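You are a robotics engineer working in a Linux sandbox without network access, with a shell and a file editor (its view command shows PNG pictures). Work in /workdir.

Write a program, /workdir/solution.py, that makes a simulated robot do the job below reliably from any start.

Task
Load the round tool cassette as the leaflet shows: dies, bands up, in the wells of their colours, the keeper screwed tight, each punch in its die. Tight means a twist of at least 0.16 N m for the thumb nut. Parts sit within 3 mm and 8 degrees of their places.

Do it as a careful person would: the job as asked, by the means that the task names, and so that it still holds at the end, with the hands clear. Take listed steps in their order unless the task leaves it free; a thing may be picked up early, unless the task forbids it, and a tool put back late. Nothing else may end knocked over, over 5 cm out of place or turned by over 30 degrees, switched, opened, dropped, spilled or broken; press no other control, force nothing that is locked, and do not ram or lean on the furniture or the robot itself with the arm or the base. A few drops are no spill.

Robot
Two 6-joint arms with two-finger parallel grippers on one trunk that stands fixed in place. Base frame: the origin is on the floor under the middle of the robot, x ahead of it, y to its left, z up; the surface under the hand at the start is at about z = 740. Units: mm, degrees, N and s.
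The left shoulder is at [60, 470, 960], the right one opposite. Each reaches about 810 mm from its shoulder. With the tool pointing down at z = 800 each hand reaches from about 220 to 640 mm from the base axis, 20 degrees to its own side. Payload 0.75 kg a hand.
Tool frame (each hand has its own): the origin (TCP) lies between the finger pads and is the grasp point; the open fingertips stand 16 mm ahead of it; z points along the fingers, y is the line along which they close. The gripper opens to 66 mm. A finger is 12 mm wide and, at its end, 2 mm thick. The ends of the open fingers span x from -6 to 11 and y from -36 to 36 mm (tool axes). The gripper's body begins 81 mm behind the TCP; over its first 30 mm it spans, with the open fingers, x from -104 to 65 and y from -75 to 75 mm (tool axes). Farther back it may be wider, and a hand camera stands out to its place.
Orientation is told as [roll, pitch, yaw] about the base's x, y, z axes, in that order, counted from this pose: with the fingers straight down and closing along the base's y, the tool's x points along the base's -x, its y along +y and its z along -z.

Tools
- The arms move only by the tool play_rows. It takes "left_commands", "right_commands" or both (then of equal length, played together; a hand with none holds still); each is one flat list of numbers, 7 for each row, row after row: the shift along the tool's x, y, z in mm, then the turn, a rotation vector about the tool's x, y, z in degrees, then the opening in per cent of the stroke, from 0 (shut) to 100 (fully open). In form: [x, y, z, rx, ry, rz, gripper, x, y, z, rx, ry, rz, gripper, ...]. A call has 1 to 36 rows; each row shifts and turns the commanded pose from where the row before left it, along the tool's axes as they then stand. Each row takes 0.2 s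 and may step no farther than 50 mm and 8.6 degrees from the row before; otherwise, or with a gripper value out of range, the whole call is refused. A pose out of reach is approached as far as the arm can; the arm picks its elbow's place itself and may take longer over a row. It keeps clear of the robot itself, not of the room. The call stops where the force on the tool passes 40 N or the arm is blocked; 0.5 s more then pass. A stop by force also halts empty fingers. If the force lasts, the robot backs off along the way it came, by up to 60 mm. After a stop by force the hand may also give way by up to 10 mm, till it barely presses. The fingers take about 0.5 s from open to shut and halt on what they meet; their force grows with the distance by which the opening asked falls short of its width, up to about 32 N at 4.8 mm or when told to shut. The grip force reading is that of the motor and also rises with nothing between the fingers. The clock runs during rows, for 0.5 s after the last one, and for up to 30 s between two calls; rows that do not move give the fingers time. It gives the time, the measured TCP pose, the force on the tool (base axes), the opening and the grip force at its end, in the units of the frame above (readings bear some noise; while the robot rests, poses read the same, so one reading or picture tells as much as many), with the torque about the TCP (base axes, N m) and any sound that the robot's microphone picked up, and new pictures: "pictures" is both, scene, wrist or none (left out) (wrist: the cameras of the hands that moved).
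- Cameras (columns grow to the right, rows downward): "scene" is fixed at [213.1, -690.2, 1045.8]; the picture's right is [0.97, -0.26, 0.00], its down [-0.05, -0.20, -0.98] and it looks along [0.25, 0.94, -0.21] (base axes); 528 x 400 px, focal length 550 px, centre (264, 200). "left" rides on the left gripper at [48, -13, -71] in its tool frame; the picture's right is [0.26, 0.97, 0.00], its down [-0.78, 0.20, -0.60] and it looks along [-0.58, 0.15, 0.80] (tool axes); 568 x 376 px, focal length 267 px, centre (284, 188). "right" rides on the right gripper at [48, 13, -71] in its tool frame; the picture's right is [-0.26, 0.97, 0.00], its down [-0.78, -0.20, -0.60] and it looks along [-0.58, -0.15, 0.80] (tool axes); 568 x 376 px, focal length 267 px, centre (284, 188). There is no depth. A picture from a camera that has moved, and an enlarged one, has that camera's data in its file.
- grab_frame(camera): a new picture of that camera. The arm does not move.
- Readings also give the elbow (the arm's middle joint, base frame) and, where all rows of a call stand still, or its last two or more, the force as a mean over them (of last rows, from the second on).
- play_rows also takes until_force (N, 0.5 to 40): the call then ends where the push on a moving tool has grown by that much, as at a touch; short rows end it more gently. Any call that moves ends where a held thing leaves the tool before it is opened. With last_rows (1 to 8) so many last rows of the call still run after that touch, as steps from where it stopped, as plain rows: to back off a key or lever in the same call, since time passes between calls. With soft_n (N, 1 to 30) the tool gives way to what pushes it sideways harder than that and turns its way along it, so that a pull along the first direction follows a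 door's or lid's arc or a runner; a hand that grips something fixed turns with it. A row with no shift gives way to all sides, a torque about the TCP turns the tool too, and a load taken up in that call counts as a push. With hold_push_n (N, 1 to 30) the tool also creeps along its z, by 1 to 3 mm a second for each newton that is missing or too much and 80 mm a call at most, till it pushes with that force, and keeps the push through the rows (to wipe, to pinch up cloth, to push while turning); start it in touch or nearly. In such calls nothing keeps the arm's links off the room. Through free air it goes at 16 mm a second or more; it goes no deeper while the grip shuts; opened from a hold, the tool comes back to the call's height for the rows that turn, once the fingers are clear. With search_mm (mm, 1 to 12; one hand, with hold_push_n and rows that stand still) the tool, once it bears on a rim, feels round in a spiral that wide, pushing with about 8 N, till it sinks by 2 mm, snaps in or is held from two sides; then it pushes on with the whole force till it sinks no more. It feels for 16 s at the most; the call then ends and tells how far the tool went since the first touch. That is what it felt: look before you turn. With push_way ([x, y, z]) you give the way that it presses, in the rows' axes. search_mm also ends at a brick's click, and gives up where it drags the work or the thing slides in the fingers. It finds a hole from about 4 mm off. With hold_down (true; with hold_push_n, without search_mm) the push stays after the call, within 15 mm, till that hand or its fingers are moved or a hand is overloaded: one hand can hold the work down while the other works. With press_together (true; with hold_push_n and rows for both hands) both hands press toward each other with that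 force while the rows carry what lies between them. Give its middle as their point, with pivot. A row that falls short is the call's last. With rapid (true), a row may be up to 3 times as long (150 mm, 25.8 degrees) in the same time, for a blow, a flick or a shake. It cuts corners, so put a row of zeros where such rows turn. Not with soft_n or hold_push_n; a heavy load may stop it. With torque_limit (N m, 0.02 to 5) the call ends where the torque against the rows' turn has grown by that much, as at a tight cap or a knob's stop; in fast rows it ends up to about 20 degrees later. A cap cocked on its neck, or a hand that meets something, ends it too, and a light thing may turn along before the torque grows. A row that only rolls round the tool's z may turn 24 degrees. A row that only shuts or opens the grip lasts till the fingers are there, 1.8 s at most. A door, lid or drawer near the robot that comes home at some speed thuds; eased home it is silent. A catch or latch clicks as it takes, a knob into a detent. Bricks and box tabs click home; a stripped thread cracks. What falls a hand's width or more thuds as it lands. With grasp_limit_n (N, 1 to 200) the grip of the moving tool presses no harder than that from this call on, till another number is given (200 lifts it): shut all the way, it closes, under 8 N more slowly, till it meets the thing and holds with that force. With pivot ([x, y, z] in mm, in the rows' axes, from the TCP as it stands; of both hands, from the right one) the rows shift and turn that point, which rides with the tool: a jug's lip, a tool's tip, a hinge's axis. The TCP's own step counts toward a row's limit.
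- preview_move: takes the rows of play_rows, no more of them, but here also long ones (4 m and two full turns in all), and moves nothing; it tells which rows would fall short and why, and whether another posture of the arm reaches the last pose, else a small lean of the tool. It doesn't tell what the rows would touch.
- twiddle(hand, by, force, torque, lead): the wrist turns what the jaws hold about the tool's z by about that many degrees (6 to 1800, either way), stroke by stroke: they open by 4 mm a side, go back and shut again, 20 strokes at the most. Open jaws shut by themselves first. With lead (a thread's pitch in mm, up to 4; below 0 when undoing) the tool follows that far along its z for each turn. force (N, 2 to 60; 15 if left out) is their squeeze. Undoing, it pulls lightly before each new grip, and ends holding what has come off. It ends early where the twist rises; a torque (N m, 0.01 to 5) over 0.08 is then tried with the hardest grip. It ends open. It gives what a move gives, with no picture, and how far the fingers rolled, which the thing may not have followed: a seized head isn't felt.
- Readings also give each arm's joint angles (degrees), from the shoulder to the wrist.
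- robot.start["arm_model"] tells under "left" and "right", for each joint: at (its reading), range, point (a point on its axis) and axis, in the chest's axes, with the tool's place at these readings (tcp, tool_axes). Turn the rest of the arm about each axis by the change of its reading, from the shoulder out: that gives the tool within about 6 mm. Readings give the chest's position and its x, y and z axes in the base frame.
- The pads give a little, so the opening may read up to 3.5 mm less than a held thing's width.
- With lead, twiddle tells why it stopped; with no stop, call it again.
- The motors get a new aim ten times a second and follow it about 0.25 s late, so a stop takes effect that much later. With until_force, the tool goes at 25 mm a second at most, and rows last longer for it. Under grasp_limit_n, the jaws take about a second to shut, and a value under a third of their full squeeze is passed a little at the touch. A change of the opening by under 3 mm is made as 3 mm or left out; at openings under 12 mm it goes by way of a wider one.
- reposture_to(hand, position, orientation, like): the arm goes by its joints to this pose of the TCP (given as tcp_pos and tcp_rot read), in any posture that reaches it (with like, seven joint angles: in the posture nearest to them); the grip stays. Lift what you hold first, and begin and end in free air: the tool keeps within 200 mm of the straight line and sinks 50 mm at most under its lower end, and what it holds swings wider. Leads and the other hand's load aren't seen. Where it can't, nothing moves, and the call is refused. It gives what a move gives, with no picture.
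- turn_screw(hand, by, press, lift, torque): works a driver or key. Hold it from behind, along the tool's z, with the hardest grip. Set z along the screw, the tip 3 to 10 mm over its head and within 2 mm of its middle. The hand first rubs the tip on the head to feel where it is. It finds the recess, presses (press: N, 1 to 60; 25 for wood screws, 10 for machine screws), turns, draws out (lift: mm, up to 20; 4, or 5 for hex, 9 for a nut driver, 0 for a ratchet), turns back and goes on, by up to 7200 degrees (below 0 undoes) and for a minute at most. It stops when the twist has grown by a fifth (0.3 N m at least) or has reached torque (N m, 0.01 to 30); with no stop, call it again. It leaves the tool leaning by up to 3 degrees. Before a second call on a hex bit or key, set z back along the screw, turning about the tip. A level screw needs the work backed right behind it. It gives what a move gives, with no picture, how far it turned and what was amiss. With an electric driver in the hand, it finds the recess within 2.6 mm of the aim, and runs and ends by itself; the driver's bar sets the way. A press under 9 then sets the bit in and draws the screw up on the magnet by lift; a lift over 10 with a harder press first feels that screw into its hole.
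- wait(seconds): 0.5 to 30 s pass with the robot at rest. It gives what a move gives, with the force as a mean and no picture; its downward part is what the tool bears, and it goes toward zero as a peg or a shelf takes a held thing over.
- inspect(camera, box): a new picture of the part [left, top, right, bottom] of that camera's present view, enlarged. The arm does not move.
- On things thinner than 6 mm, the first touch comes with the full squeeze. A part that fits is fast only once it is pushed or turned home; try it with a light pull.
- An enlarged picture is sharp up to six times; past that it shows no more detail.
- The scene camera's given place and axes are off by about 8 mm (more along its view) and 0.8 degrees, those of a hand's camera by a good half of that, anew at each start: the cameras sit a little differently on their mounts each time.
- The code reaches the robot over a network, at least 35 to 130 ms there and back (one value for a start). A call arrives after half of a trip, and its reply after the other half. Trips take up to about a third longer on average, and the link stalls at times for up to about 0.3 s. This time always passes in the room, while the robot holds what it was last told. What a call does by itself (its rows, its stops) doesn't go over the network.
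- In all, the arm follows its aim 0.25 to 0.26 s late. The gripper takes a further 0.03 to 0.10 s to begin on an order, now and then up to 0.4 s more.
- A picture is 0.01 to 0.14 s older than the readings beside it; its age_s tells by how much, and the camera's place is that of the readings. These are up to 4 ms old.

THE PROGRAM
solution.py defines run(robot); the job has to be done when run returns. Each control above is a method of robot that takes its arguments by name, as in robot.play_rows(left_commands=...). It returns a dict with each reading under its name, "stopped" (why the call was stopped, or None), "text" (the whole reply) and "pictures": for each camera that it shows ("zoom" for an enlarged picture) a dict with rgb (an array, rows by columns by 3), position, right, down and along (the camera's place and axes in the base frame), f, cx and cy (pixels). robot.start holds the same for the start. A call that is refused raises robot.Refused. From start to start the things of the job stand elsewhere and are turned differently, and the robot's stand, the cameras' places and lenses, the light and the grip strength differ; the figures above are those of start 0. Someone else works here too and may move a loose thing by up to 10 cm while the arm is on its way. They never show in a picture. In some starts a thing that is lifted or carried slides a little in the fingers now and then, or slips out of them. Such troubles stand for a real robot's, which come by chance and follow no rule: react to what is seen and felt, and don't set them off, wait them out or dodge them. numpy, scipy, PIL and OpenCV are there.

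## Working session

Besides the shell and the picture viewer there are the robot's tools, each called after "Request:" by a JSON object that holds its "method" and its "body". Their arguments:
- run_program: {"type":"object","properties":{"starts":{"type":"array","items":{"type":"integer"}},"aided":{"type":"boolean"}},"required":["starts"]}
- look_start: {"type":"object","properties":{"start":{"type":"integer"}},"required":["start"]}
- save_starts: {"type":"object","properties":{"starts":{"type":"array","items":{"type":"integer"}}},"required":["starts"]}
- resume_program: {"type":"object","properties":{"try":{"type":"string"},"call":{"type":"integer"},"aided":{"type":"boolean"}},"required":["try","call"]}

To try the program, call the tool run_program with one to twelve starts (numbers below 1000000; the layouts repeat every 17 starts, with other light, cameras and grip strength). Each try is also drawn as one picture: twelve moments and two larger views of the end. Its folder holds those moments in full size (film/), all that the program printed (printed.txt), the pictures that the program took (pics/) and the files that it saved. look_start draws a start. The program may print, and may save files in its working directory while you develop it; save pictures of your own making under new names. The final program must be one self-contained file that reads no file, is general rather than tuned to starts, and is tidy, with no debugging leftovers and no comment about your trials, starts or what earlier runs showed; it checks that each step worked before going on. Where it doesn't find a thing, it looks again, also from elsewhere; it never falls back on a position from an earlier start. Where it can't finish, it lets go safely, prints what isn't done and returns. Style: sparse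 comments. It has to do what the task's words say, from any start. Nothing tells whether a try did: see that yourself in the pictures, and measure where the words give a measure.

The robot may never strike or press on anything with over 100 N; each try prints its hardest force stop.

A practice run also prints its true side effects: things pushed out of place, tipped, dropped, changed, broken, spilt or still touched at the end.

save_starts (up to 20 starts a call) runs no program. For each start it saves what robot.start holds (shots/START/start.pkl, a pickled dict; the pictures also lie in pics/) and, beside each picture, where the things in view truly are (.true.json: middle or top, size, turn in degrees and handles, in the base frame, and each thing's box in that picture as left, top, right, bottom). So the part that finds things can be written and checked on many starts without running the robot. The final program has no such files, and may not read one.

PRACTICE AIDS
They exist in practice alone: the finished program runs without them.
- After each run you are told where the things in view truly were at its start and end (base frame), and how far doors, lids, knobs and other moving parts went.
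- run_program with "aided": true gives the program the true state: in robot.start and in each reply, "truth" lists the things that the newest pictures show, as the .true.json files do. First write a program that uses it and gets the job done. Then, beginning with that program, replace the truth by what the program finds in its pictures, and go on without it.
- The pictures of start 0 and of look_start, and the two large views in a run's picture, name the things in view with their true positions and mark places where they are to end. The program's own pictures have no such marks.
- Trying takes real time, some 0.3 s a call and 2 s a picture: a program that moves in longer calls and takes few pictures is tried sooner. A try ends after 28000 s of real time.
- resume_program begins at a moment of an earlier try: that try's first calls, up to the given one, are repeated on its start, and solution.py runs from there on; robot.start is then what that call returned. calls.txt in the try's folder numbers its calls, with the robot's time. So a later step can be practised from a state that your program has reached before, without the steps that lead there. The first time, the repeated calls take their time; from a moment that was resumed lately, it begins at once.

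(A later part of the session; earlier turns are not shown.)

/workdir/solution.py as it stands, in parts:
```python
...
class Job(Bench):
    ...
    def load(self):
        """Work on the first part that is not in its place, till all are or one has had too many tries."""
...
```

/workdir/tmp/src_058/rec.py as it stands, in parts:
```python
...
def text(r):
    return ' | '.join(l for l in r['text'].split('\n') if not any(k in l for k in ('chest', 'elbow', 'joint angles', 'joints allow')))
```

```bash
cd /workdir && sed -n 1720,1990p solution.py; python3 - <<'E'
from PIL import Image, ImageDraw
import json
names=['106','109','113','116','117','135','138','140','144','147','148','150']
out=Image.new('RGB',(4*380,3*300))
for k,n in enumerate(names):
    im=Image.open(f'runs/058_start2020/pics/{n}_zoom.png').convert('RGB'); im.thumbnail((380,300))
    ImageDraw.Draw(im).text((4,4),n,fill=(255,255,0))
    out.paste(im,((k%4)*380,(k//4)*300))
    j=json.load(open(f'runs/058_start2020/pics/{n}_zoom.json')); print(n,{k:j[k] for k in j if k in('position','along')})
out.save('tmp/n2020b.png')
E
```

```text
            aside = shifted(T, side * 95 * unit(T[:3, 1] * (1, 1, 0)))
            if arm.reaches(aside):
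                self.travel(arm, aside)
                if self.observe(arm, self.base):
                    return
        self.base.lose(self.base.middle)
        raise Blocked('the base is not where it was')

    def insert(self, arm):
        """Bring the held part into its seat. False if it does not go in as it is held."""
        part = arm.load
        depth, clear = part.mouth_z - part.seat_z, self.summit() - part.seat_z
        seat = lambda turn=None: self.base.T @ self.seat(part, turn)
        goal = lambda height: shifted(seat() @ inv(arm.grasp), height * EZ)
        best_of = lambda turns: self.planner.put(arm, [shifted(seat(turn), (part.drop + 1.5) * EZ) for turn in turns],
                                                 limit=part.relay_cost + 3)
        for again in range(4):
            if part is self.punches['yellow']:
                self.find_flats(arm)
            turns, before = self.turns(part), self.base.T
            n = best_of(turns)
            if n is None or self.slipping(arm):
                return False
            part.turn = turns[n]
            over = self.lookout(arm, goal(0), apply(seat(), depth * EZ), clear + 22)
            if part is self.keeper:
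                self.look_past(arm, over)
                self.travel(arm, goal(clear + 14))
            else:
                self.travel(arm, over)
                self.see(arm, self.base)
            self.weigh_up(arm)
            if norm((self.base.T - before)[:3, 3]) > 15 or best_of([part.turn]) is None or self.slipping(arm):
                continue
            if part is not self.keeper:
                arm.corner(goal(clear + 15), goal(depth + 15))
                self.observe(arm, self.base)
                self.weigh_up(arm)
            self.hover(arm, goal(depth + 3))
            if part is self.nut:
                arm.press(goal(depth - 2.5))
                left = (arm.tool() @ arm.grasp - seat())[:3, 3]
                if left[2] > depth - 4.5 and norm(left[:2]) + 1.5 * max(left[2] - depth + 1.4, 0) < 1.5 + 0.3 * again:
                    return True
            elif self.lower(arm, seat(), depth - 8, 4.5) and self.lower(arm, seat(), part.drop - 5, 9 - part.drop / 4):
                return True
            arm.line(shifted(arm.tool(), (clear + 10) * EZ), 13)
            self.weigh_up(arm)
        return False

    def let_go(self, arm):
        """Leave the held part in its seat, and see how it sits. If that is badly, the base may not be made out."""
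        part, fresh = arm.load, arm.load.state == 'held'
        part.askew, part.state, part.pitch = self.release(arm, 9), 'askew', 0
        self.withdraw(arm, part, part.middle)
        part.state = 'seated'
        view = self.observe(arm, self.base) if fresh else self.see(arm, self.base)
        if view:
            self.check(view, part)
        else:
            part.state = 'askew'
            self.see(arm, part)

    def nut_height(self):
        return self.nut.askew[2, 3] - self.base.T[2, 3]

    def tighten(self, arm):
        """Turn on in small steps till the twist is plenty or the pads slip in the hardest grip. Gives the twist."""
        twists = []
        while len(twists) < 11 and arm.gap > self.nut.width - 2:
            arm.roll(arm.chain.inverse(arm.aim)[5] + 2.5)
            twists.append(arm.twist())
            if sum(twists[-3:]) / 3 >= PLENTY:
                return sum(twists[-3:]) / 3
        return sum(twists[-6:]) / 6

    def stroke(self, arm):
        """Turn the nut as far as the wrist goes, slowly when it is nearly down. Gives the twist if it is tight."""
        near = self.nut_height() < self.nut.seat_z + 1.8
        step = 4.6 if near else 9.2
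        while arm.q[5] < 145 and arm.gap > self.nut.width - 2:
            free = arm.roll(min(arm.chain.inverse(arm.aim)[5] + 34.9 * step, 160), step, torque_limit=0.11)
            if arm.q[5] < 148 and (not free or (near and arm.twist() > TIGHT)):
                felt = self.tighten(arm)
                if felt >= TIGHT:
                    return felt
        return 0.0

    def regrip(self, arm, angle):
        """Roll back to this angle with open fingers and take the nut anew, in line with the wrist."""
        nut = self.nut
        arm.relax()
        arm.fingers(nut.width + 14)
        arm.roll(angle)
        if not self.weigh_up(arm):
            raise Blocked('the nut is not seen on the stud')
        nut.askew = arm.tool() @ arm.grasp
        axes = swing(arm.tool()[:3, 2], -EZ) @ arm.tool()[:3, :3]
        miss = arm.grasp[:3, 3] - STROKE_GRIP
        if norm(miss[:2]) > 1.3 or abs(miss[2]) > 2.5:
            self.hover(arm, pose(axes, nut.askew[:3, 3] - axes @ STROKE_GRIP))
        self.shut(arm, nut, nut.width)
        arm.grasp = inv(arm.tool()) @ nut.askew
        if self.nut_height() > STUD_TOP - 2.7:
            arm.press(shifted(arm.tool(), -EZ))

    def screw(self, arm):
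        """Run the held nut down with strokes of the wrist. The sooner the pads slip, the more grips it is tightened in."""
        nut, fresh = self.nut, self.nut.state == 'held'
        nut.state, nut.askew = 'askew', arm.tool() @ arm.grasp
        self.twists = [] if fresh else self.twists
        self.belief.loosen(self.base.name, [4, 4, 0, 6])
        for n in range(20):
            felt = self.tighten(arm) if self.twists else self.stroke(arm)
            self.twists = self.twists + [felt] if felt >= FREE else []
            slid = n == 0 and (norm((arm.tool() @ arm.grasp - nut.askew)[:2, 3]) > 5.5 or arm.gap < nut.width - 2)
            if fresh and (slid or (n == 3 and self.nut_height() > STUD_TOP - 2.7)):
                arm.roll(-160)
                nut.state = 'held'
                raise Blocked('the nut has not caught the thread')
            self.tight = max(self.twists, default=0) >= max(PLENTY - 0.012 * (len(self.twists) - 1), TIGHT)
            if self.tight:
                print(f'The wrist reads a twist of {max(self.twists):.2f} N m at the nut.')
                break
            self.regrip(arm, -160 + 50 * (len(self.twists) % 4))
        self.let_go(arm)

    def placed(self, part):
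        """Whether the part is in its seat or, if it is the nut, on its stud."""
        if part is not self.nut or part.state != 'askew':
            return part.state == 'seated'
        off = untwist(inv(self.base.T @ self.seat(part)) @ part.askew)
        return norm(off[:2]) < 4.5 and -3.5 < off[2] < 9.0 and norm(off[3:5]) < 15

    def hold(self, part, slant):
        """Grip a part that sits on the base."""
        arm, T = self.planner.hold(part, slant)
        if not self.approach(arm, part, T, part.width + 12):
            raise Blocked(f'the {part.name} has moved')
        self.grip(arm, part, T[:3, :3], part.hold)
        return arm

    def base_slid(self, shift):
        self.towed = self.towed + shift * (1, 1, 0)
        self.belief.x[self.belief.slots[self.base.name][:2]] += shift[:2]
        self.belief.loosen(self.base.name, [3, 3, 0, 5])

    def tow(self, shift):
        """Draw the base over the mat by the keeper's hub."""
        arm = self.hold(self.keeper, 50)
        start = arm.tool()
        for _ in range(4):
            left = shift - (arm.tool() - start)[:3, 3] * (1, 1, 0)
            if norm(left) < 4:
                break
            arm.send([shifted(arm.aim, left * k) for k in np.linspace(0.1, 1, 10)])
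        self.base_slid((arm.tool() - start)[:3, 3])
        self.let_go(arm)

    def push_back(self):
        """Slide the base by its rim most of the way back to where it was towed from."""
        way, opening = -unit(self.towed), 40.0
        arm, T = self.planner.behind(way, opening)
        if not self.approach(arm, self.base, T, opening):
            raise Blocked('the base has moved')
        arm.line(above(T, 30))
        arm.line(T, 12)
        arm.line(shifted(T, (norm(self.towed) - 5) * way), 6, learn=False)
        self.base_slid((arm.tool() - T)[:3, 3] - 9 * way)
        arm.corner(shifted(arm.tool(), -20 * way), self.lookout(arm, T, self.base.middle, 85), 12)
        self.see(arm, self.base)

    def advance(self, part):
        """Bring the part one step nearer to its place."""
        arm = next((arm for arm in self.arms if arm.load), None)
        if arm and arm.load is part and self.insert(arm):
            (self.screw if part is self.nut else self.let_go)(arm)
        elif arm:
            self.set_down(arm, self.planner.places(arm.load))
        elif part is self.nut and self.planner.berth() is not None:
            self.tow(self.planner.berth())
        elif self.placed(part):
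            self.screw(self.hold(part, 0))
        else:
            arm, rest = self.pick(part)
            if rest is not None:
                self.set_down(arm, [rest] + self.planner.places(part))

    def recover(self):
        """After a mishap: see what the hands still hold, and bring them clear."""
        reply = self.robot.wait(seconds=1.0)
        for arm in self.arms:
            arm.note(reply)
            self.belief.loosen(arm.side, 0.1 * arm.ERRORS)
            part = arm.load
            if part and part.state != 'held':
                self.release(arm, 9)
            elif part and arm.gap < arm.span - 6:
                arm.load = None
                part.lose(apply(arm.tool(), arm.grasp[:3, 3]))
            if arm.tool()[2, 3] < TABLE + 130:
                self.rise(arm, 35, self.lookout(arm, arm.tool(), arm.tool()[:3, 3], 70))
            if arm.load:
                self.weigh_up(arm)

    def attempt(self, step, *args):
        """Do a step; if it fails, say why and get clear. True if it went through."""
        for _ in range(3):
            try:
                step(*args)
                return step != self.recover
            except (Blocked, self.robot.Refused) as trouble:
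                print(trouble)
                step, args = self.recover, ()
        return False

    def begin(self):
        for arm in self.arms:
            self.find_camera(arm)
        self.finder.survey(self.parts)

    def search(self, part):
        """Look for the part and the base. If that fails, another part may have been taken for it: look for all anew."""
        self.finder.survey([self.base, part])
        part.doubted = False
        if 'lost' in (part.state, self.base.state):
            others = [other for other in self.loading if other.state == 'loose']
            for other in others:
                other.lose(None)
            self.finder.survey([self.base, part, *others])

    def load(self):
        """Work on the first part that is not in its place, till all are or one has had too many tries."""
        tries, failures = dict.fromkeys(self.loading, 0), 0
        while self.undone() and tries[self.undone()[0]] < 20:
            part = self.undone()[0]
            tries[part] += 4 if self.placed(part) else 1
            if 'lost' in (part.state, self.base.state):
                self.attempt(self.search, part)
                tries[part] += 7 * ('lost' in (part.state, self.base.state))
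            else:
                failures = 0 if self.attempt(self.advance, part) else failures + 1
            if failures >= 3 and part.state in ('loose', 'askew'):
                part.lose(part.middle)
                part.doubted, failures = True, 0

    def finish(self):
        for arm in self.arms:
            for _ in range(3):
                if arm.load:
                    self.attempt(self.set_down, arm, self.planner.places(arm.load))
        for _ in range(2):
            if norm(self.towed) > 38 and self.base.state != 'lost':
                self.attempt(self.push_back)
        for arm in self.arms:
            self.attempt(self.park, arm)
        left = [part.name + ' (not found)' * (part.state == 'lost') for part in self.undone()]
        print('Not done: ' + ', '.join(left) if left else 'The cassette is loaded.')


def run(robot):
    job = Job(robot)
    job.attempt(job.begin)
    job.load()
    job.finish()
106 {'position': [468.4, 272.9, 903.5], 'along': [0.6602, -0.5044, -0.5566]}
109 {'position': [490.8, 253.3, 847.0], 'along': [0.6585, -0.5065, -0.5566]}
113 {'position': [490.8, 258.5, 861.0], 'along': [0.6472, -0.5093, -0.5672]}
116 {'position': [380.5, 105.8, 902.9], 'along': [0.6168, -0.5652, -0.5479]}
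117 {'position': [380.4, 105.8, 902.8], 'along': [0.6166, -0.5651, -0.5482]}
135 {'position': [384.5, 94.5, 889.7], 'along': [0.6304, -0.547, -0.5508]}
138 {'position': [470.9, 98.7, 881.8], 'along': [0.8948, -0.3074, -0.324]}
140 {'position': [516.5, 72.6, 825.8], 'along': [0.8943, -0.3088, -0.3238]}
144 {'position': [509.8, 78.9, 840.4], 'along': [0.8986, -0.3026, -0.3178]}
147 {'position': [526.9, 202.3, 882.1], 'along': [-0.522, -0.7715, -0.3635]}
148 {'position': [526.8, 202.4, 881.9], 'along': [-0.5221, -0.7715, -0.3634]}
150 {'position': [490.8, 161.9, 832.6], 'along': [-0.5344, -0.77, -0.3488]}
```

View /workdir/tmp/n2020b.png

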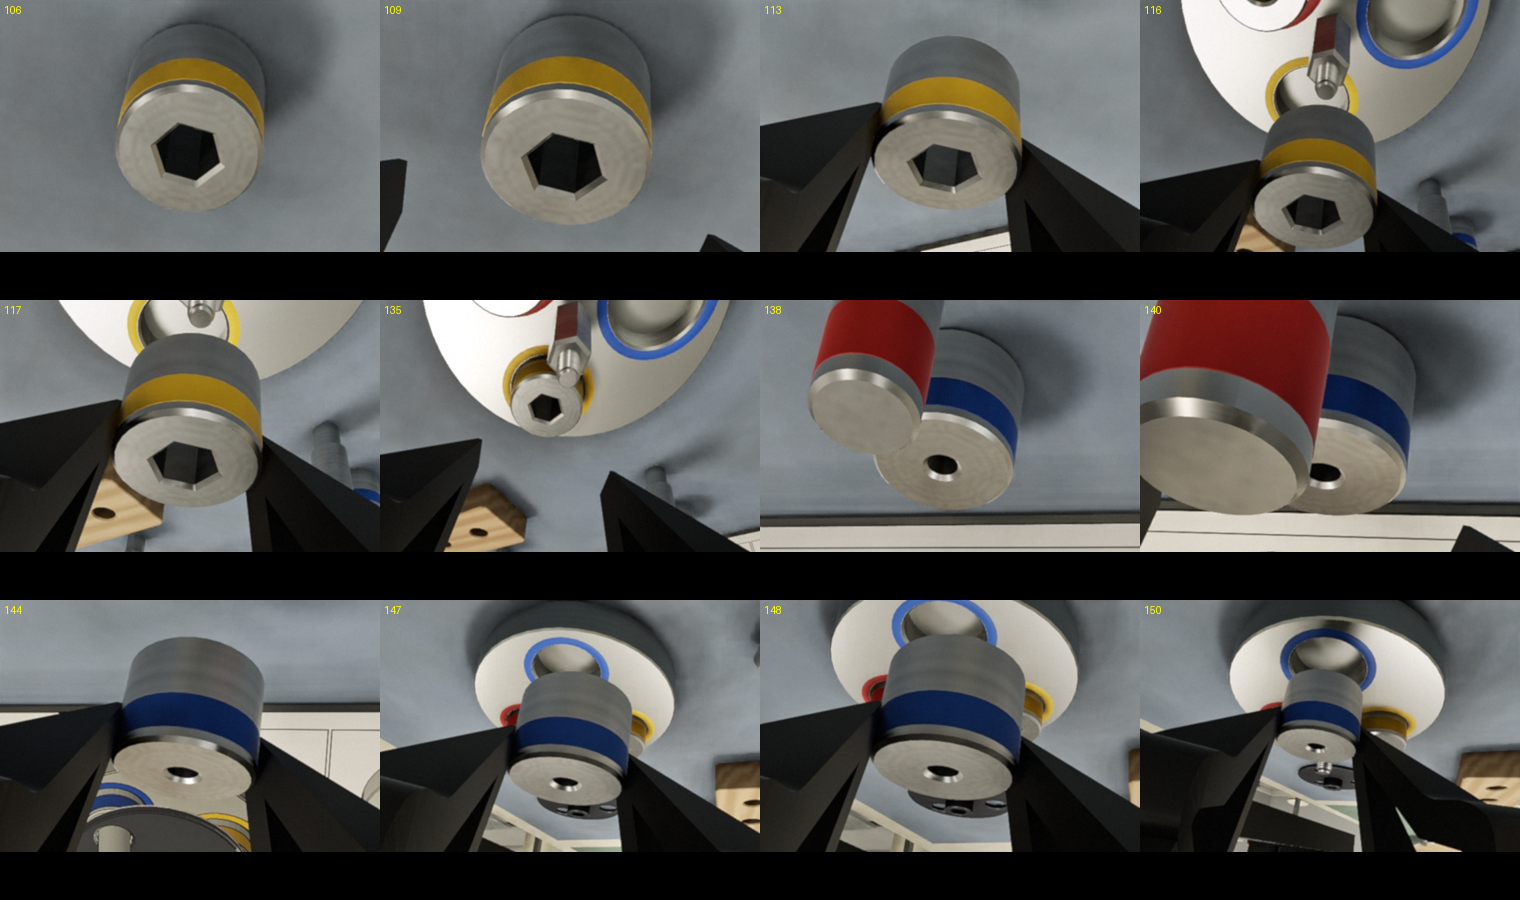

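```bash
cd /workdir && for d in runs/*_start*; do n=${d##*start}; if [ $((n % 17)) -eq 14 ]; then echo "$d: $(grep -c 'red punch is not where' $d/printed.txt) $(ls $d | tr '\n' ' ')"; fi; done; echo; grep -l "punch is not where" runs/0[45]*/printed.txt; cat rp.py; cat lg.py; cat build.sh
```

```text
runs/012_start14: 0 calls.txt film film.png fit_008_001.jpg fit_009_002.jpg fit_011_003.jpg fit_012_004.jpg fit_015_005.jpg fit_016_006.jpg fit_017_007.jpg fit_020_008.jpg fit_021_009.jpg fit_022_010.jpg fit_023_011.jpg fit_026_012.jpg fit_027_013.jpg fit_028_014.jpg fit_029_015.jpg fit_030_016.jpg fit_031_017.jpg fit_032_018.jpg fit_033_019.jpg fit_034_020.jpg fit_038_021.jpg fit_041_022.jpg fit_042_023.jpg fit_043_024.jpg fit_044_025.jpg fit_045_026.jpg fit_046_027.jpg fit_047_028.jpg fit_053_029.jpg fit_054_030.jpg fit_055_031.jpg fit_056_032.jpg fit_059_033.jpg fit_060_034.jpg log.pkl log.txt pics printed.txt solution.py state_060.pkl 
runs/013_start14: 0 calls.txt film film.png fit_008_001.jpg fit_011_002.jpg fit_014_003.jpg fit_015_004.jpg fit_020_005.jpg fit_021_006.jpg fit_022_007.jpg fit_026_008.jpg fit_027_009.jpg fit_028_010.jpg fit_029_011.jpg fit_030_012.jpg fit_031_013.jpg fit_035_014.jpg fit_037_015.jpg fit_040_016.jpg log.pkl log.txt pics printed.txt solution.py state_040.pkl 
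runs/020_start14: 0 calls.txt film film.png fit_008_001.jpg fit_010_002.jpg fit_013_003.jpg fit_014_004.jpg fit_018_005.jpg fit_019_006.jpg fit_020_007.jpg fit_021_008.jpg fit_025_009.jpg fit_026_010.jpg fit_027_011.jpg fit_028_012.jpg fit_029_013.jpg fit_030_014.jpg fit_035_015.jpg fit_036_016.jpg fit_039_017.jpg fit_042_018.jpg fit_044_019.jpg fit_048_020.jpg fit_050_021.jpg fit_051_022.jpg fit_053_023.jpg fit_054_024.jpg fit_067_025.jpg fit_067_026.jpg fit_069_027.jpg fit_071_028.jpg fit_075_029.jpg fit_077_030.jpg fit_078_031.jpg fit_080_032.jpg fit_081_033.jpg fit_094_034.jpg fit_094_035.jpg fit_096_036.jpg fit_098_037.jpg fit_102_038.jpg fit_104_039.jpg fit_105_040.jpg fit_107_041.jpg fit_108_042.jpg fit_117_043.jpg fit_117_044.jpg fit_120_045.jpg fit_122_046.jpg fit_126_047.jpg fit_128_048.jpg fit_134_049.jpg fit_137_050.jpg fit_139_051.jpg fit_143_052.jpg fit_145_053.jpg fit_147_054.jpg fit_154_055.jpg fit_154_056.jpg fit_157_057.jpg fit_159_058.jpg fit_163_059.jpg fit_165_060.jpg fit_171_061.jpg fit_174_062.jpg fit_176_063.jpg fit_180_064.jpg fit_182_065.jpg fit_183_066.jpg fit_185_067.jpg fit_186_068.jpg fit_195_069.jpg fit_205_070.jpg fit_211_071.jpg fit_218_072.jpg fit_225_073.jpg fit_234_074.jpg fit_241_075.jpg fit_256_076.jpg fit_256_077.jpg fit_259_078.jpg fit_261_079.jpg fit_267_080.jpg fit_269_081.jpg fit_275_082.jpg fit_278_083.jpg fit_280_084.jpg fit_284_085.jpg fit_285_086.jpg fit_287_087.jpg fit_288_088.jpg fit_290_089.jpg fit_291_090.jpg fit_301_091.jpg fit_302_092.jpg fit_304_093.jpg fit_305_094.jpg fit_307_095.jpg fit_308_096.jpg fit_315_097.jpg fit_315_098.jpg fit_317_099.jpg fit_319_100.jpg fit_323_101.jpg fit_325_102.jpg fit_326_103.jpg fit_328_104.jpg fit_329_105.jpg fit_340_106.jpg fit_340_107.jpg fit_343_108.jpg fit_345_109.jpg fit_349_110.jpg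 fit_351_111.jpg fit_357_112.jpg fit_360_113.jpg fit_362_114.jpg fit_366_115.jpg fit_368_116.jpg fit_369_117.jpg fit_371_118.jpg fit_372_119.jpg fit_379_120.jpg fit_379_121.jpg log.pkl log.txt pics printed.txt solution.py state_039.pkl state_048.pkl state_067.pkl state_075.pkl state_094.pkl state_102.pkl state_117.pkl state_134.pkl state_143.pkl state_154.pkl state_171.pkl state_180.pkl state_256.pkl state_275.pkl state_284.pkl state_315.pkl state_323.pkl state_340.pkl state_357.pkl state_366.pkl state_379.pkl 
runs/025_start31: 0 calls.txt film film.png fit_008_001.jpg fit_009_002.jpg fit_010_003.jpg fit_011_004.jpg fit_012_005.jpg fit_015_006.jpg fit_017_007.jpg fit_020_008.jpg fit_021_009.jpg fit_022_010.jpg fit_023_011.jpg fit_027_012.jpg fit_028_013.jpg fit_029_014.jpg fit_030_015.jpg fit_031_016.jpg fit_032_017.jpg fit_033_018.jpg fit_036_019.jpg fit_040_020.jpg fit_041_021.jpg fit_044_022.jpg fit_045_023.jpg fit_046_024.jpg fit_067_025.jpg fit_070_026.jpg fit_072_027.jpg fit_074_028.jpg fit_078_029.jpg fit_080_030.jpg fit_081_031.jpg fit_084_032.jpg fit_088_033.jpg log.pkl log.txt pics printed.txt solution.py state_070.pkl state_078.pkl state_084.pkl state_088.pkl state_093.pkl state_098.pkl state_103.pkl state_108.pkl state_113.pkl state_118.pkl state_123.pkl state_128.pkl state_133.pkl state_138.pkl state_143.pkl state_148.pkl state_153.pkl state_158.pkl state_163.pkl state_168.pkl state_173.pkl 
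runs/027_start31: 0 calls.txt film film.png fit_008_001.jpg fit_010_002.jpg fit_011_003.jpg fit_013_004.jpg fit_014_005.jpg fit_017_006.jpg fit_018_007.jpg fit_021_008.jpg fit_024_009.jpg fit_025_010.jpg fit_026_011.jpg fit_027_012.jpg fit_031_013.jpg fit_032_014.jpg fit_035_015.jpg fit_036_016.jpg fit_037_017.jpg fit_038_018.jpg fit_041_019.jpg fit_044_020.jpg fit_045_021.jpg fit_046_022.jpg fit_049_023.jpg fit_050_024.jpg fit_051_025.jpg fit_071_026.jpg fit_074_027.jpg fit_076_028.jpg fit_078_029.jpg fit_082_030.jpg fit_084_031.jpg fit_085_032.jpg fit_087_033.jpg fit_088_034.jpg fit_097_035.jpg fit_097_036.jpg fit_099_037.jpg fit_101_038.jpg fit_105_039.jpg fit_107_040.jpg fit_108_041.jpg fit_110_042.jpg fit_111_043.jpg fit_124_044.jpg fit_124_045.jpg fit_126_046.jpg fit_128_047.jpg fit_132_048.jpg fit_134_049.jpg fit_135_050.jpg fit_137_051.jpg fit_138_052.jpg fit_147_053.jpg fit_147_054.jpg fit_150_055.jpg fit_152_056.jpg fit_156_057.jpg fit_158_058.jpg fit_164_059.jpg fit_167_060.jpg fit_169_061.jpg fit_173_062.jpg fit_175_063.jpg fit_177_064.jpg fit_186_065.jpg fit_186_066.jpg fit_189_067.jpg fit_191_068.jpg fit_196_069.jpg fit_198_070.jpg fit_204_071.jpg fit_207_072.jpg fit_209_073.jpg fit_213_074.jpg fit_215_075.jpg fit_216_076.jpg fit_218_077.jpg fit_219_078.jpg fit_230_079.jpg fit_244_080.jpg fit_253_081.jpg fit_259_082.jpg fit_265_083.jpg fit_271_084.jpg fit_285_085.jpg fit_300_086.jpg fit_300_087.jpg fit_303_088.jpg fit_305_089.jpg fit_309_090.jpg fit_311_091.jpg fit_317_092.jpg fit_320_093.jpg fit_322_094.jpg fit_327_095.jpg fit_328_096.jpg fit_330_097.jpg fit_331_098.jpg fit_333_099.jpg fit_334_100.jpg fit_347_101.jpg fit_347_102.jpg fit_349_103.jpg fit_351_104.jpg fit_355_105.jpg fit_357_106.jpg fit_358_107.jpg fit_360_108.jpg fit_361_109.jpg fit_370_110.jpg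 fit_370_111.jpg fit_373_112.jpg fit_375_113.jpg fit_379_114.jpg fit_381_115.jpg fit_387_116.jpg fit_390_117.jpg fit_392_118.jpg fit_399_119.jpg fit_401_120.jpg fit_402_121.jpg fit_404_122.jpg fit_405_123.jpg fit_414_124.jpg fit_414_125.jpg log.pkl log.txt pics printed.txt solution.py state_074.pkl state_082.pkl state_097.pkl state_105.pkl state_124.pkl state_132.pkl state_147.pkl state_164.pkl state_173.pkl state_186.pkl state_204.pkl state_213.pkl state_300.pkl state_317.pkl state_327.pkl state_347.pkl state_355.pkl state_370.pkl state_387.pkl state_399.pkl state_414.pkl 
runs/032_start116: 0 calls.txt film film.png fit_008_001.jpg fit_010_002.jpg fit_013_003.jpg fit_014_004.jpg fit_018_005.jpg fit_020_006.jpg fit_021_007.jpg fit_025_008.jpg fit_027_009.jpg fit_028_010.jpg fit_029_011.jpg fit_035_012.jpg fit_036_013.jpg fit_039_014.jpg fit_040_015.jpg fit_053_016.jpg fit_061_017.jpg fit_063_018.jpg fit_065_019.jpg fit_069_020.jpg fit_071_021.jpg fit_072_022.jpg fit_074_023.jpg fit_075_024.jpg fit_087_025.jpg fit_089_026.jpg fit_090_027.jpg fit_092_028.jpg fit_093_029.jpg fit_100_030.jpg fit_100_031.jpg fit_102_032.jpg fit_104_033.jpg fit_105_034.jpg fit_118_035.jpg fit_119_036.jpg fit_122_037.jpg fit_125_038.jpg fit_128_039.jpg fit_133_040.jpg fit_134_041.jpg fit_137_042.jpg fit_141_043.jpg fit_144_044.jpg fit_164_045.jpg fit_167_046.jpg fit_168_047.jpg fit_171_048.jpg fit_175_049.jpg fit_178_050.jpg fit_180_051.jpg fit_186_052.jpg fit_188_053.jpg fit_189_054.jpg fit_191_055.jpg fit_192_056.jpg fit_201_057.jpg fit_201_058.jpg fit_203_059.jpg fit_205_060.jpg fit_209_061.jpg fit_211_062.jpg fit_212_063.jpg fit_214_064.jpg fit_215_065.jpg fit_222_066.jpg fit_222_067.jpg fit_225_068.jpg fit_227_069.jpg fit_233_070.jpg fit_235_071.jpg fit_241_072.jpg fit_244_073.jpg fit_246_074.jpg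 fit_250_075.jpg fit_252_076.jpg fit_254_077.jpg fit_265_078.jpg fit_265_079.jpg fit_268_080.jpg fit_270_081.jpg fit_274_082.jpg fit_276_083.jpg fit_282_084.jpg fit_285_085.jpg fit_287_086.jpg fit_291_087.jpg fit_293_088.jpg fit_294_089.jpg fit_296_090.jpg fit_297_091.jpg fit_306_092.jpg fit_313_093.jpg fit_319_094.jpg fit_326_095.jpg fit_337_096.jpg fit_343_097.jpg fit_350_098.jpg fit_361_099.jpg fit_361_100.jpg fit_364_101.jpg fit_366_102.jpg fit_370_103.jpg fit_372_104.jpg fit_378_105.jpg fit_381_106.jpg fit_383_107.jpg fit_387_108.jpg fit_388_109.jpg fit_390_110.jpg fit_391_111.jpg fit_393_112.jpg fit_394_113.jpg fit_407_114.jpg fit_407_115.jpg fit_409_116.jpg fit_411_117.jpg fit_416_118.jpg fit_418_119.jpg fit_419_120.jpg fit_421_121.jpg fit_422_122.jpg fit_429_123.jpg fit_429_124.jpg fit_432_125.jpg fit_434_126.jpg fit_441_127.jpg fit_443_128.jpg fit_449_129.jpg fit_452_130.jpg fit_454_131.jpg fit_458_132.jpg fit_460_133.jpg fit_461_134.jpg fit_463_135.jpg fit_464_136.jpg fit_475_137.jpg fit_475_138.jpg log.pkl log.txt pics printed.txt solution.py state_061.pkl state_069.pkl state_100.pkl state_107.pkl state_175.pkl state_186.pkl state_201.pkl state_209.pkl state_222.pkl state_241.pkl state_250.pkl state_265.pkl state_282.pkl state_291.pkl state_361.pkl state_378.pkl state_387.pkl state_407.pkl state_416.pkl state_429.pkl state_449.pkl state_458.pkl state_475.pkl 
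runs/032_start133: 0 calls.txt film film.png fit_008_001.jpg fit_010_002.jpg fit_012_003.jpg fit_013_004.jpg fit_016_005.jpg fit_017_006.jpg fit_021_007.jpg fit_022_008.jpg fit_023_009.jpg fit_024_010.jpg fit_028_011.jpg fit_029_012.jpg fit_030_013.jpg fit_031_014.jpg fit_032_015.jpg fit_033_016.jpg fit_036_017.jpg fit_040_018.jpg fit_044_019.jpg fit_065_020.jpg fit_068_021.jpg fit_070_022.jpg fit_072_023.jpg fit_080_024.jpg fit_087_025.jpg fit_089_026.jpg fit_091_027.jpg fit_095_028.jpg fit_097_029.jpg fit_098_030.jpg fit_100_031.jpg fit_101_032.jpg fit_114_033.jpg fit_114_034.jpg fit_116_035.jpg fit_118_036.jpg fit_119_037.jpg fit_124_038.jpg fit_127_039.jpg fit_130_040.jpg fit_132_041.jpg fit_134_042.jpg fit_138_043.jpg fit_140_044.jpg fit_141_045.jpg fit_143_046.jpg fit_144_047.jpg fit_152_048.jpg fit_152_049.jpg fit_154_050.jpg fit_156_051.jpg fit_157_052.jpg fit_162_053.jpg fit_164_054.jpg fit_166_055.jpg fit_171_056.jpg fit_173_057.jpg fit_179_058.jpg fit_181_059.jpg fit_183_060.jpg fit_187_061.jpg fit_189_062.jpg fit_190_063.jpg fit_192_064.jpg fit_193_065.jpg fit_205_066.jpg fit_205_067.jpg fit_208_068.jpg fit_210_069.jpg fit_214_070.jpg fit_216_071.jpg fit_222_072.jpg fit_225_073.jpg fit_227_074.jpg fit_231_075.jpg fit_233_076.jpg fit_235_077.jpg fit_249_078.jpg fit_249_079.jpg fit_252_080.jpg fit_254_081.jpg fit_258_082.jpg fit_260_083.jpg fit_266_084.jpg fit_269_085.jpg fit_271_086.jpg fit_276_087.jpg fit_278_088.jpg fit_279_089.jpg fit_281_090.jpg fit_282_091.jpg fit_295_092.jpg fit_309_093.jpg fit_315_094.jpg fit_321_095.jpg fit_327_096.jpg fit_333_097.jpg fit_340_098.jpg fit_356_099.jpg fit_356_100.jpg fit_359_101.jpg fit_361_102.jpg fit_365_103.jpg fit_367_104.jpg fit_373_105.jpg fit_376_106.jpg fit_378_107.jpg fit_386_108.jpg fit_388_109.jpg fit_390_110.jpg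 fit_394_111.jpg fit_395_112.jpg fit_397_113.jpg fit_398_114.jpg fit_400_115.jpg fit_401_116.jpg fit_408_117.jpg fit_408_118.jpg fit_410_119.jpg fit_412_120.jpg fit_416_121.jpg fit_418_122.jpg fit_419_123.jpg fit_421_124.jpg fit_422_125.jpg fit_433_126.jpg fit_433_127.jpg fit_436_128.jpg fit_438_129.jpg fit_442_130.jpg fit_444_131.jpg fit_450_132.jpg fit_453_133.jpg fit_455_134.jpg fit_459_135.jpg fit_461_136.jpg fit_462_137.jpg fit_464_138.jpg fit_465_139.jpg fit_472_140.jpg fit_472_141.jpg log.pkl log.txt pics printed.txt solution.py state_068.pkl state_077.pkl state_087.pkl state_095.pkl state_114.pkl state_121.pkl state_130.pkl state_138.pkl state_152.pkl state_159.pkl state_162.pkl state_179.pkl state_187.pkl state_205.pkl state_222.pkl state_231.pkl state_249.pkl state_266.pkl state_276.pkl state_356.pkl state_373.pkl state_383.pkl state_386.pkl state_394.pkl state_408.pkl state_416.pkl state_433.pkl state_450.pkl state_459.pkl state_472.pkl 
runs/033_start201: 0 calls.txt film film.png fit_008_001.jpg fit_009_002.jpg fit_012_003.jpg fit_013_004.jpg fit_017_005.jpg fit_018_006.jpg fit_022_007.jpg fit_023_008.jpg fit_024_009.jpg fit_025_010.jpg fit_027_011.jpg fit_033_012.jpg fit_034_013.jpg fit_035_014.jpg fit_038_015.jpg fit_039_016.jpg fit_042_017.jpg fit_044_018.jpg fit_045_019.jpg fit_056_020.jpg fit_058_021.jpg fit_060_022.jpg fit_064_023.jpg fit_066_024.jpg fit_067_025.jpg fit_069_026.jpg fit_070_027.jpg fit_077_028.jpg fit_077_029.jpg fit_079_030.jpg fit_081_031.jpg fit_085_032.jpg fit_087_033.jpg fit_088_034.jpg fit_090_035.jpg fit_091_036.jpg fit_104_037.jpg fit_104_038.jpg fit_106_039.jpg fit_108_040.jpg fit_113_041.jpg fit_115_042.jpg fit_116_043.jpg fit_118_044.jpg fit_119_045.jpg fit_128_046.jpg fit_128_047.jpg fit_131_048.jpg fit_133_049.jpg fit_137_050.jpg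 fit_139_051.jpg fit_145_052.jpg fit_148_053.jpg fit_150_054.jpg fit_154_055.jpg fit_156_056.jpg fit_158_057.jpg fit_167_058.jpg fit_167_059.jpg fit_170_060.jpg fit_172_061.jpg fit_176_062.jpg fit_178_063.jpg fit_184_064.jpg fit_187_065.jpg fit_189_066.jpg fit_193_067.jpg fit_195_068.jpg fit_196_069.jpg fit_198_070.jpg fit_199_071.jpg fit_210_072.jpg fit_222_073.jpg fit_231_074.jpg fit_237_075.jpg fit_243_076.jpg fit_249_077.jpg fit_256_078.jpg fit_266_079.jpg fit_266_080.jpg fit_269_081.jpg fit_271_082.jpg fit_275_083.jpg fit_277_084.jpg fit_283_085.jpg fit_286_086.jpg fit_288_087.jpg fit_292_088.jpg fit_293_089.jpg fit_295_090.jpg fit_296_091.jpg fit_298_092.jpg fit_299_093.jpg fit_310_094.jpg fit_310_095.jpg fit_312_096.jpg fit_314_097.jpg fit_318_098.jpg fit_320_099.jpg fit_321_100.jpg fit_323_101.jpg fit_324_102.jpg fit_331_103.jpg fit_331_104.jpg fit_334_105.jpg fit_336_106.jpg fit_340_107.jpg fit_342_108.jpg fit_348_109.jpg fit_351_110.jpg fit_353_111.jpg fit_357_112.jpg fit_359_113.jpg fit_360_114.jpg fit_362_115.jpg fit_363_116.jpg fit_370_117.jpg fit_370_118.jpg log.pkl log.txt pics printed.txt solution.py state_039.pkl state_047.pkl state_056.pkl state_064.pkl state_077.pkl state_085.pkl state_104.pkl state_113.pkl state_128.pkl state_145.pkl state_154.pkl state_167.pkl state_184.pkl state_193.pkl state_266.pkl state_283.pkl state_292.pkl state_310.pkl state_318.pkl state_331.pkl state_348.pkl state_357.pkl state_370.pkl 
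runs/034_start1000: 0 calls.txt film film.png pics printed.txt solution.py 
runs/037_start14: 0 calls.txt film film.png fit_008_001.jpg fit_010_002.jpg fit_013_003.jpg fit_014_004.jpg fit_019_005.jpg fit_020_006.jpg fit_021_007.jpg fit_025_008.jpg fit_026_009.jpg fit_027_010.jpg fit_028_011.jpg fit_029_012.jpg fit_030_013.jpg fit_035_014.jpg fit_036_015.jpg fit_039_016.jpg fit_041_017.jpg fit_043_018.jpg fit_047_019.jpg fit_049_020.jpg fit_050_021.jpg fit_052_022.jpg fit_053_023.jpg fit_062_024.jpg fit_062_025.jpg fit_065_026.jpg fit_066_027.jpg fit_068_028.jpg fit_069_029.jpg fit_073_030.jpg fit_075_031.jpg fit_076_032.jpg fit_078_033.jpg fit_079_034.jpg fit_088_035.jpg fit_088_036.jpg fit_090_037.jpg fit_091_038.jpg fit_093_039.jpg fit_094_040.jpg fit_099_041.jpg fit_101_042.jpg fit_107_043.jpg log.pkl log.txt pics printed.txt solution.py state_039.pkl 
runs/037_start31: 0 calls.txt film film.png fit_008_001.jpg fit_009_002.jpg fit_010_003.jpg fit_011_004.jpg fit_014_005.jpg fit_017_006.jpg fit_018_007.jpg fit_019_008.jpg fit_023_009.jpg fit_024_010.jpg fit_026_011.jpg fit_027_012.jpg fit_028_013.jpg fit_029_014.jpg fit_030_015.jpg fit_033_016.jpg fit_037_017.jpg fit_038_018.jpg fit_041_019.jpg fit_042_020.jpg fit_043_021.jpg fit_063_022.jpg fit_066_023.jpg fit_069_024.jpg fit_071_025.jpg fit_075_026.jpg fit_077_027.jpg fit_078_028.jpg fit_080_029.jpg fit_081_030.jpg fit_094_031.jpg fit_094_032.jpg fit_097_033.jpg fit_098_034.jpg fit_100_035.jpg fit_101_036.jpg fit_105_037.jpg fit_107_038.jpg fit_108_039.jpg fit_110_040.jpg fit_111_041.jpg fit_118_042.jpg fit_118_043.jpg fit_120_044.jpg fit_121_045.jpg fit_123_046.jpg fit_124_047.jpg fit_129_048.jpg fit_131_049.jpg fit_137_050.jpg log.pkl log.txt pics printed.txt solution.py state_066.pkl 
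runs/038_start1000: 0 calls.txt film film.png fit_008_001.jpg fit_010_002.jpg fit_011_003.jpg fit_012_004.jpg fit_013_005.jpg fit_016_006.jpg fit_017_007.jpg fit_021_008.jpg fit_022_009.jpg fit_026_010.jpg fit_027_011.jpg fit_029_012.jpg fit_030_013.jpg fit_031_014.jpg fit_032_015.jpg fit_035_016.jpg fit_039_017.jpg fit_040_018.jpg fit_043_019.jpg fit_044_020.jpg fit_045_021.jpg fit_046_022.jpg fit_050_023.jpg fit_060_024.jpg fit_061_025.jpg fit_067_026.jpg fit_070_027.jpg fit_071_028.jpg fit_074_029.jpg fit_080_030.jpg fit_083_031.jpg fit_084_032.jpg fit_087_033.jpg fit_089_034.jpg fit_093_035.jpg fit_095_036.jpg fit_096_037.jpg fit_098_038.jpg fit_099_039.jpg fit_111_040.jpg fit_113_041.jpg fit_114_042.jpg fit_116_043.jpg fit_117_044.jpg fit_126_045.jpg fit_126_046.jpg fit_128_047.jpg fit_130_048.jpg fit_135_049.jpg fit_137_050.jpg fit_138_051.jpg fit_140_052.jpg fit_141_053.jpg fit_148_054.jpg fit_148_055.jpg fit_150_056.jpg fit_152_057.jpg fit_156_058.jpg fit_158_059.jpg fit_159_060.jpg fit_161_061.jpg fit_162_062.jpg fit_174_063.jpg fit_176_064.jpg fit_177_065.jpg fit_179_066.jpg fit_180_067.jpg fit_188_068.jpg fit_190_069.jpg fit_191_070.jpg fit_193_071.jpg fit_194_072.jpg fit_202_073.jpg fit_204_074.jpg fit_205_075.jpg fit_207_076.jpg fit_208_077.jpg fit_216_078.jpg fit_218_079.jpg fit_224_080.jpg fit_226_081.jpg fit_228_082.jpg fit_233_083.jpg fit_235_084.jpg fit_236_085.jpg fit_238_086.jpg fit_239_087.jpg fit_251_088.jpg fit_253_089.jpg fit_254_090.jpg fit_256_091.jpg fit_257_092.jpg fit_272_093.jpg fit_272_094.jpg fit_274_095.jpg fit_276_096.jpg fit_280_097.jpg fit_282_098.jpg fit_284_099.jpg fit_294_100.jpg fit_296_101.jpg fit_298_102.jpg fit_312_103.jpg fit_312_104.jpg fit_315_105.jpg fit_317_106.jpg fit_324_107.jpg fit_326_108.jpg fit_332_109.jpg fit_335_110.jpg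 fit_337_111.jpg fit_342_112.jpg fit_344_113.jpg fit_345_114.jpg fit_347_115.jpg fit_348_116.jpg fit_358_117.jpg fit_360_118.jpg fit_361_119.jpg fit_363_120.jpg fit_364_121.jpg fit_372_122.jpg fit_374_123.jpg fit_375_124.jpg fit_377_125.jpg fit_378_126.jpg fit_389_127.jpg fit_399_128.jpg fit_408_129.jpg fit_415_130.jpg fit_426_131.jpg fit_435_132.jpg fit_446_133.jpg fit_463_134.jpg fit_475_135.jpg fit_499_136.jpg fit_520_137.jpg fit_537_138.jpg fit_553_139.jpg fit_574_140.jpg fit_574_141.jpg fit_577_142.jpg fit_579_143.jpg fit_583_144.jpg fit_585_145.jpg fit_591_146.jpg fit_594_147.jpg fit_596_148.jpg fit_603_149.jpg fit_604_150.jpg fit_606_151.jpg fit_607_152.jpg fit_609_153.jpg fit_610_154.jpg fit_620_155.jpg fit_620_156.jpg fit_622_157.jpg fit_624_158.jpg fit_628_159.jpg fit_630_160.jpg fit_631_161.jpg fit_633_162.jpg fit_634_163.jpg fit_643_164.jpg fit_643_165.jpg fit_653_166.jpg fit_656_167.jpg fit_657_168.jpg fit_660_169.jpg fit_671_170.jpg fit_674_171.jpg fit_689_172.jpg fit_692_173.jpg fit_703_174.jpg fit_706_175.jpg fit_707_176.jpg fit_710_177.jpg fit_721_178.jpg fit_724_179.jpg fit_739_180.jpg fit_742_181.jpg fit_753_182.jpg fit_756_183.jpg fit_757_184.jpg fit_760_185.jpg fit_771_186.jpg fit_774_187.jpg fit_789_188.jpg fit_792_189.jpg fit_803_190.jpg fit_806_191.jpg fit_807_192.jpg fit_810_193.jpg fit_823_194.jpg fit_838_195.jpg fit_841_196.jpg fit_852_197.jpg fit_855_198.jpg fit_856_199.jpg fit_859_200.jpg fit_872_201.jpg fit_887_202.jpg fit_890_203.jpg fit_901_204.jpg fit_904_205.jpg fit_905_206.jpg fit_908_207.jpg fit_910_208.jpg fit_912_209.jpg fit_916_210.jpg fit_918_211.jpg fit_924_212.jpg fit_927_213.jpg fit_929_214.jpg fit_933_215.jpg fit_935_216.jpg fit_936_217.jpg fit_938_218.jpg fit_939_219.jpg fit_951_220.jpg fit_953_221.jpg fit_954_222.jpg fit_956_223.jpg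 fit_957_224.jpg fit_968_225.jpg fit_968_226.jpg log.pkl log.txt pics printed.txt solution.py state_084.pkl state_093.pkl state_126.pkl state_135.pkl state_148.pkl state_156.pkl state_224.pkl state_233.pkl state_272.pkl state_280.pkl state_312.pkl state_332.pkl state_342.pkl state_574.pkl state_591.pkl state_603.pkl state_620.pkl state_628.pkl state_643.pkl state_742.pkl state_841.pkl state_908.pkl state_924.pkl state_933.pkl state_968.pkl 
runs/039_start1000: 0 calls.txt film film.png fit_008_001.jpg fit_010_002.jpg fit_011_003.jpg fit_012_004.jpg fit_013_005.jpg fit_016_006.jpg fit_017_007.jpg fit_021_008.jpg fit_022_009.jpg fit_026_010.jpg fit_027_011.jpg fit_028_012.jpg fit_029_013.jpg fit_030_014.jpg fit_031_015.jpg fit_032_016.jpg fit_035_017.jpg fit_038_018.jpg fit_039_019.jpg fit_042_020.jpg fit_043_021.jpg fit_044_022.jpg fit_045_023.jpg fit_049_024.jpg fit_066_025.jpg fit_069_026.jpg fit_077_027.jpg fit_080_028.jpg fit_082_029.jpg fit_086_030.jpg fit_088_031.jpg fit_089_032.jpg fit_091_033.jpg fit_092_034.jpg fit_103_035.jpg fit_103_036.jpg fit_105_037.jpg fit_107_038.jpg fit_108_039.jpg fit_119_040.jpg fit_121_041.jpg fit_123_042.jpg fit_129_043.jpg fit_131_044.jpg fit_132_045.jpg fit_134_046.jpg fit_135_047.jpg fit_145_048.jpg fit_147_049.jpg fit_148_050.jpg fit_150_051.jpg fit_151_052.jpg fit_164_053.jpg fit_164_054.jpg fit_166_055.jpg fit_168_056.jpg fit_177_057.jpg fit_179_058.jpg fit_181_059.jpg fit_187_060.jpg fit_189_061.jpg fit_190_062.jpg fit_192_063.jpg fit_193_064.jpg fit_203_065.jpg fit_205_066.jpg fit_206_067.jpg fit_208_068.jpg fit_209_069.jpg fit_216_070.jpg fit_216_071.jpg fit_219_072.jpg fit_221_073.jpg fit_225_074.jpg fit_227_075.jpg fit_233_076.jpg fit_236_077.jpg fit_238_078.jpg fit_242_079.jpg fit_244_080.jpg fit_246_081.jpg fit_257_082.jpg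 fit_257_083.jpg fit_260_084.jpg fit_262_085.jpg fit_266_086.jpg fit_268_087.jpg fit_274_088.jpg fit_277_089.jpg fit_279_090.jpg fit_283_091.jpg fit_285_092.jpg fit_286_093.jpg fit_288_094.jpg fit_289_095.jpg fit_296_096.jpg fit_310_097.jpg fit_319_098.jpg fit_330_099.jpg fit_343_100.jpg fit_356_101.jpg fit_368_102.jpg fit_390_103.jpg fit_413_104.jpg fit_434_105.jpg fit_450_106.jpg fit_467_107.jpg fit_488_108.jpg fit_509_109.jpg fit_509_110.jpg fit_512_111.jpg fit_514_112.jpg fit_519_113.jpg fit_521_114.jpg fit_527_115.jpg fit_530_116.jpg fit_532_117.jpg fit_536_118.jpg fit_537_119.jpg fit_539_120.jpg fit_540_121.jpg fit_542_122.jpg fit_543_123.jpg fit_555_124.jpg fit_555_125.jpg fit_557_126.jpg fit_559_127.jpg fit_564_128.jpg fit_566_129.jpg fit_567_130.jpg fit_569_131.jpg fit_570_132.jpg fit_583_133.jpg fit_583_134.jpg fit_586_135.jpg fit_588_136.jpg fit_592_137.jpg fit_594_138.jpg fit_600_139.jpg fit_603_140.jpg fit_605_141.jpg fit_610_142.jpg fit_612_143.jpg fit_613_144.jpg fit_615_145.jpg fit_616_146.jpg fit_629_147.jpg fit_629_148.jpg log.pkl log.txt pics printed.txt solution.py state_077.pkl state_086.pkl state_103.pkl state_110.pkl state_119.pkl state_129.pkl state_164.pkl state_174.pkl state_177.pkl state_187.pkl state_216.pkl state_233.pkl state_242.pkl state_257.pkl state_274.pkl state_283.pkl state_509.pkl state_527.pkl state_536.pkl state_555.pkl state_564.pkl state_583.pkl state_600.pkl state_610.pkl state_629.pkl 
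runs/040_start337: 0 calls.txt film film.png fit_008_001.jpg fit_010_002.jpg fit_013_003.jpg fit_014_004.jpg fit_019_005.jpg fit_020_006.jpg fit_024_007.jpg fit_025_008.jpg fit_027_009.jpg fit_028_010.jpg fit_029_011.jpg fit_035_012.jpg fit_038_013.jpg fit_039_014.jpg fit_042_015.jpg fit_044_016.jpg fit_048_017.jpg fit_050_018.jpg fit_051_019.jpg fit_053_020.jpg fit_054_021.jpg fit_069_022.jpg fit_069_023.jpg fit_071_024.jpg fit_073_025.jpg fit_078_026.jpg fit_080_027.jpg fit_081_028.jpg fit_083_029.jpg fit_084_030.jpg fit_098_031.jpg fit_098_032.jpg fit_100_033.jpg fit_102_034.jpg fit_106_035.jpg fit_112_036.jpg fit_114_037.jpg fit_116_038.jpg fit_120_039.jpg fit_122_040.jpg fit_123_041.jpg fit_125_042.jpg fit_126_043.jpg fit_135_044.jpg fit_135_045.jpg fit_138_046.jpg fit_140_047.jpg fit_144_048.jpg fit_146_049.jpg fit_152_050.jpg fit_155_051.jpg fit_157_052.jpg fit_167_053.jpg fit_170_054.jpg fit_172_055.jpg fit_176_056.jpg fit_178_057.jpg fit_180_058.jpg fit_193_059.jpg fit_193_060.jpg fit_196_061.jpg fit_198_062.jpg fit_199_063.jpg fit_204_064.jpg fit_206_065.jpg fit_208_066.jpg fit_212_067.jpg fit_214_068.jpg fit_220_069.jpg fit_223_070.jpg fit_225_071.jpg fit_232_072.jpg fit_234_073.jpg fit_235_074.jpg fit_237_075.jpg fit_238_076.jpg fit_245_077.jpg fit_255_078.jpg fit_268_079.jpg fit_281_080.jpg fit_287_081.jpg fit_293_082.jpg fit_300_083.jpg fit_312_084.jpg fit_312_085.jpg fit_315_086.jpg fit_317_087.jpg fit_322_088.jpg fit_324_089.jpg fit_330_090.jpg fit_333_091.jpg fit_335_092.jpg fit_340_093.jpg fit_341_094.jpg fit_343_095.jpg fit_344_096.jpg fit_346_097.jpg fit_347_098.jpg fit_360_099.jpg fit_360_100.jpg fit_362_101.jpg fit_364_102.jpg fit_368_103.jpg fit_370_104.jpg fit_371_105.jpg fit_373_106.jpg fit_374_107.jpg fit_383_108.jpg fit_383_109.jpg fit_386_110.jpg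 fit_388_111.jpg fit_399_112.jpg fit_401_113.jpg fit_403_114.jpg fit_411_115.jpg fit_418_116.jpg fit_420_117.jpg fit_422_118.jpg fit_426_119.jpg fit_428_120.jpg fit_434_121.jpg fit_437_122.jpg fit_439_123.jpg fit_444_124.jpg fit_446_125.jpg fit_452_126.jpg fit_454_127.jpg fit_456_128.jpg fit_460_129.jpg fit_462_130.jpg fit_463_131.jpg fit_465_132.jpg fit_466_133.jpg fit_479_134.jpg fit_479_135.jpg log.pkl log.txt pics printed.txt solution.py state_039.pkl state_048.pkl state_069.pkl state_078.pkl state_098.pkl state_106.pkl state_109.pkl state_112.pkl state_120.pkl state_135.pkl state_152.pkl state_163.pkl state_167.pkl state_176.pkl state_193.pkl state_201.pkl state_204.pkl state_220.pkl state_232.pkl state_312.pkl state_330.pkl state_340.pkl state_360.pkl state_368.pkl state_383.pkl state_396.pkl state_399.pkl state_408.pkl state_418.pkl state_434.pkl state_444.pkl state_452.pkl state_460.pkl state_479.pkl 
runs/049_start2003: 0 calls.txt film film.png pics printed.txt solution.py 
runs/058_start2020: 2 calls.txt film film.png pics printed.txt solution.py 

runs/043_start347/printed.txt
runs/049_start2004/printed.txt
runs/058_start2020/printed.txt
import sys, os, glob, pickle, numpy as np, cv2
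run, upto = sys.argv[1], int(sys.argv[2])
src = open('/workdir/solution.py').read()
path = glob.glob(f'/workdir/runs/{run}*')[0] + '/log.pkl'
os.makedirs('/workdir/tmp/rp', exist_ok=True); os.chdir('/workdir/tmp/rp')
g = {}; exec(compile(src, 'sol', 'exec'), g)
class Done(BaseException): pass
class Fake:
    class Refused(Exception): pass
    def __init__(s):
        s.f = open(path, 'rb'); s.n = -1; s.start = s.next()[2]
    def next(s):
        n, kw, r = pickle.load(s.f); s.n += 1
        if s.n > upto: raise Done
        for v in (r.get('pictures') or {}).values(): v['rgb'] = cv2.imdecode(v['rgb'], 1)
        return n, kw, r
    def __getattr__(s, name):
        def call(**kw):
            n, k, r = s.next(); assert n == name, (s.n, n, name); return r
        return call
J = g['Job']; old = J.weigh_up
def weigh(self, arm):
    ok = old(self, arm); t = self.robot.truth; p = arm.load
    me = t.get(g['truth_name'](p, t)); b = t.get('cassette base')
    T = arm.tool() @ arm.grasp
    rel = g['apply'](T, p.height / 2 * g['EZ']) - self.base.middle
    Rb = g['rot'](g['EZ'] * (b['yaw'] - g['bearing'](self.base.T[:3, 0])))
    print(self.robot.n, p.name, 'believed', Rb @ rel, 'true', np.array(me['centre']) - b['centre'], 'tilt', me['tilt'], T[:3, 2].round(3), 'yaw', round(g['bearing'](np.cross(arm.tool()[:3, 1], g['EZ']))), 'grasp', arm.grasp[:3, 3], 'err', self.belief[arm.side][:12])
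    return ok
J.weigh_up = weigh
try: g['run'](Fake())
except Done: pass
import sys,glob,re
pat=sys.argv[2] if len(sys.argv)>2 else 'TROUBLE|plan|check|tighten|tow|flats|lowered'
for d in sorted(glob.glob(f'/workdir/runs/{sys.argv[1]}*'),key=lambda d:int(d.split('start')[1])):
    print('==',d.split('/')[-1])
    for l in open(d+'/log.txt'):
        n=int(re.match(r'\[(\d+)',l)[1]) if l.startswith('[') else 0
        if len(sys.argv)>4 and not int(sys.argv[3])<=n<=int(sys.argv[4]): continue
        if re.search(pat,l) and 'state saved' not in l: print(re.sub(r' +',' ',l.rstrip()).replace('[ ','[')[:170])
#!/bin/sh
cd /workdir; cat src/a_geom.py src/b_arm.py src/c_vision.py src/d_parts.py src/e_world.py src/f_bench.py $(ls src/[g-q]_*.py 2>/dev/null) src/rec.py ${1:-exp.py} > solution.py; python3 -m py_compile solution.py; rm -rf __pycache__
```

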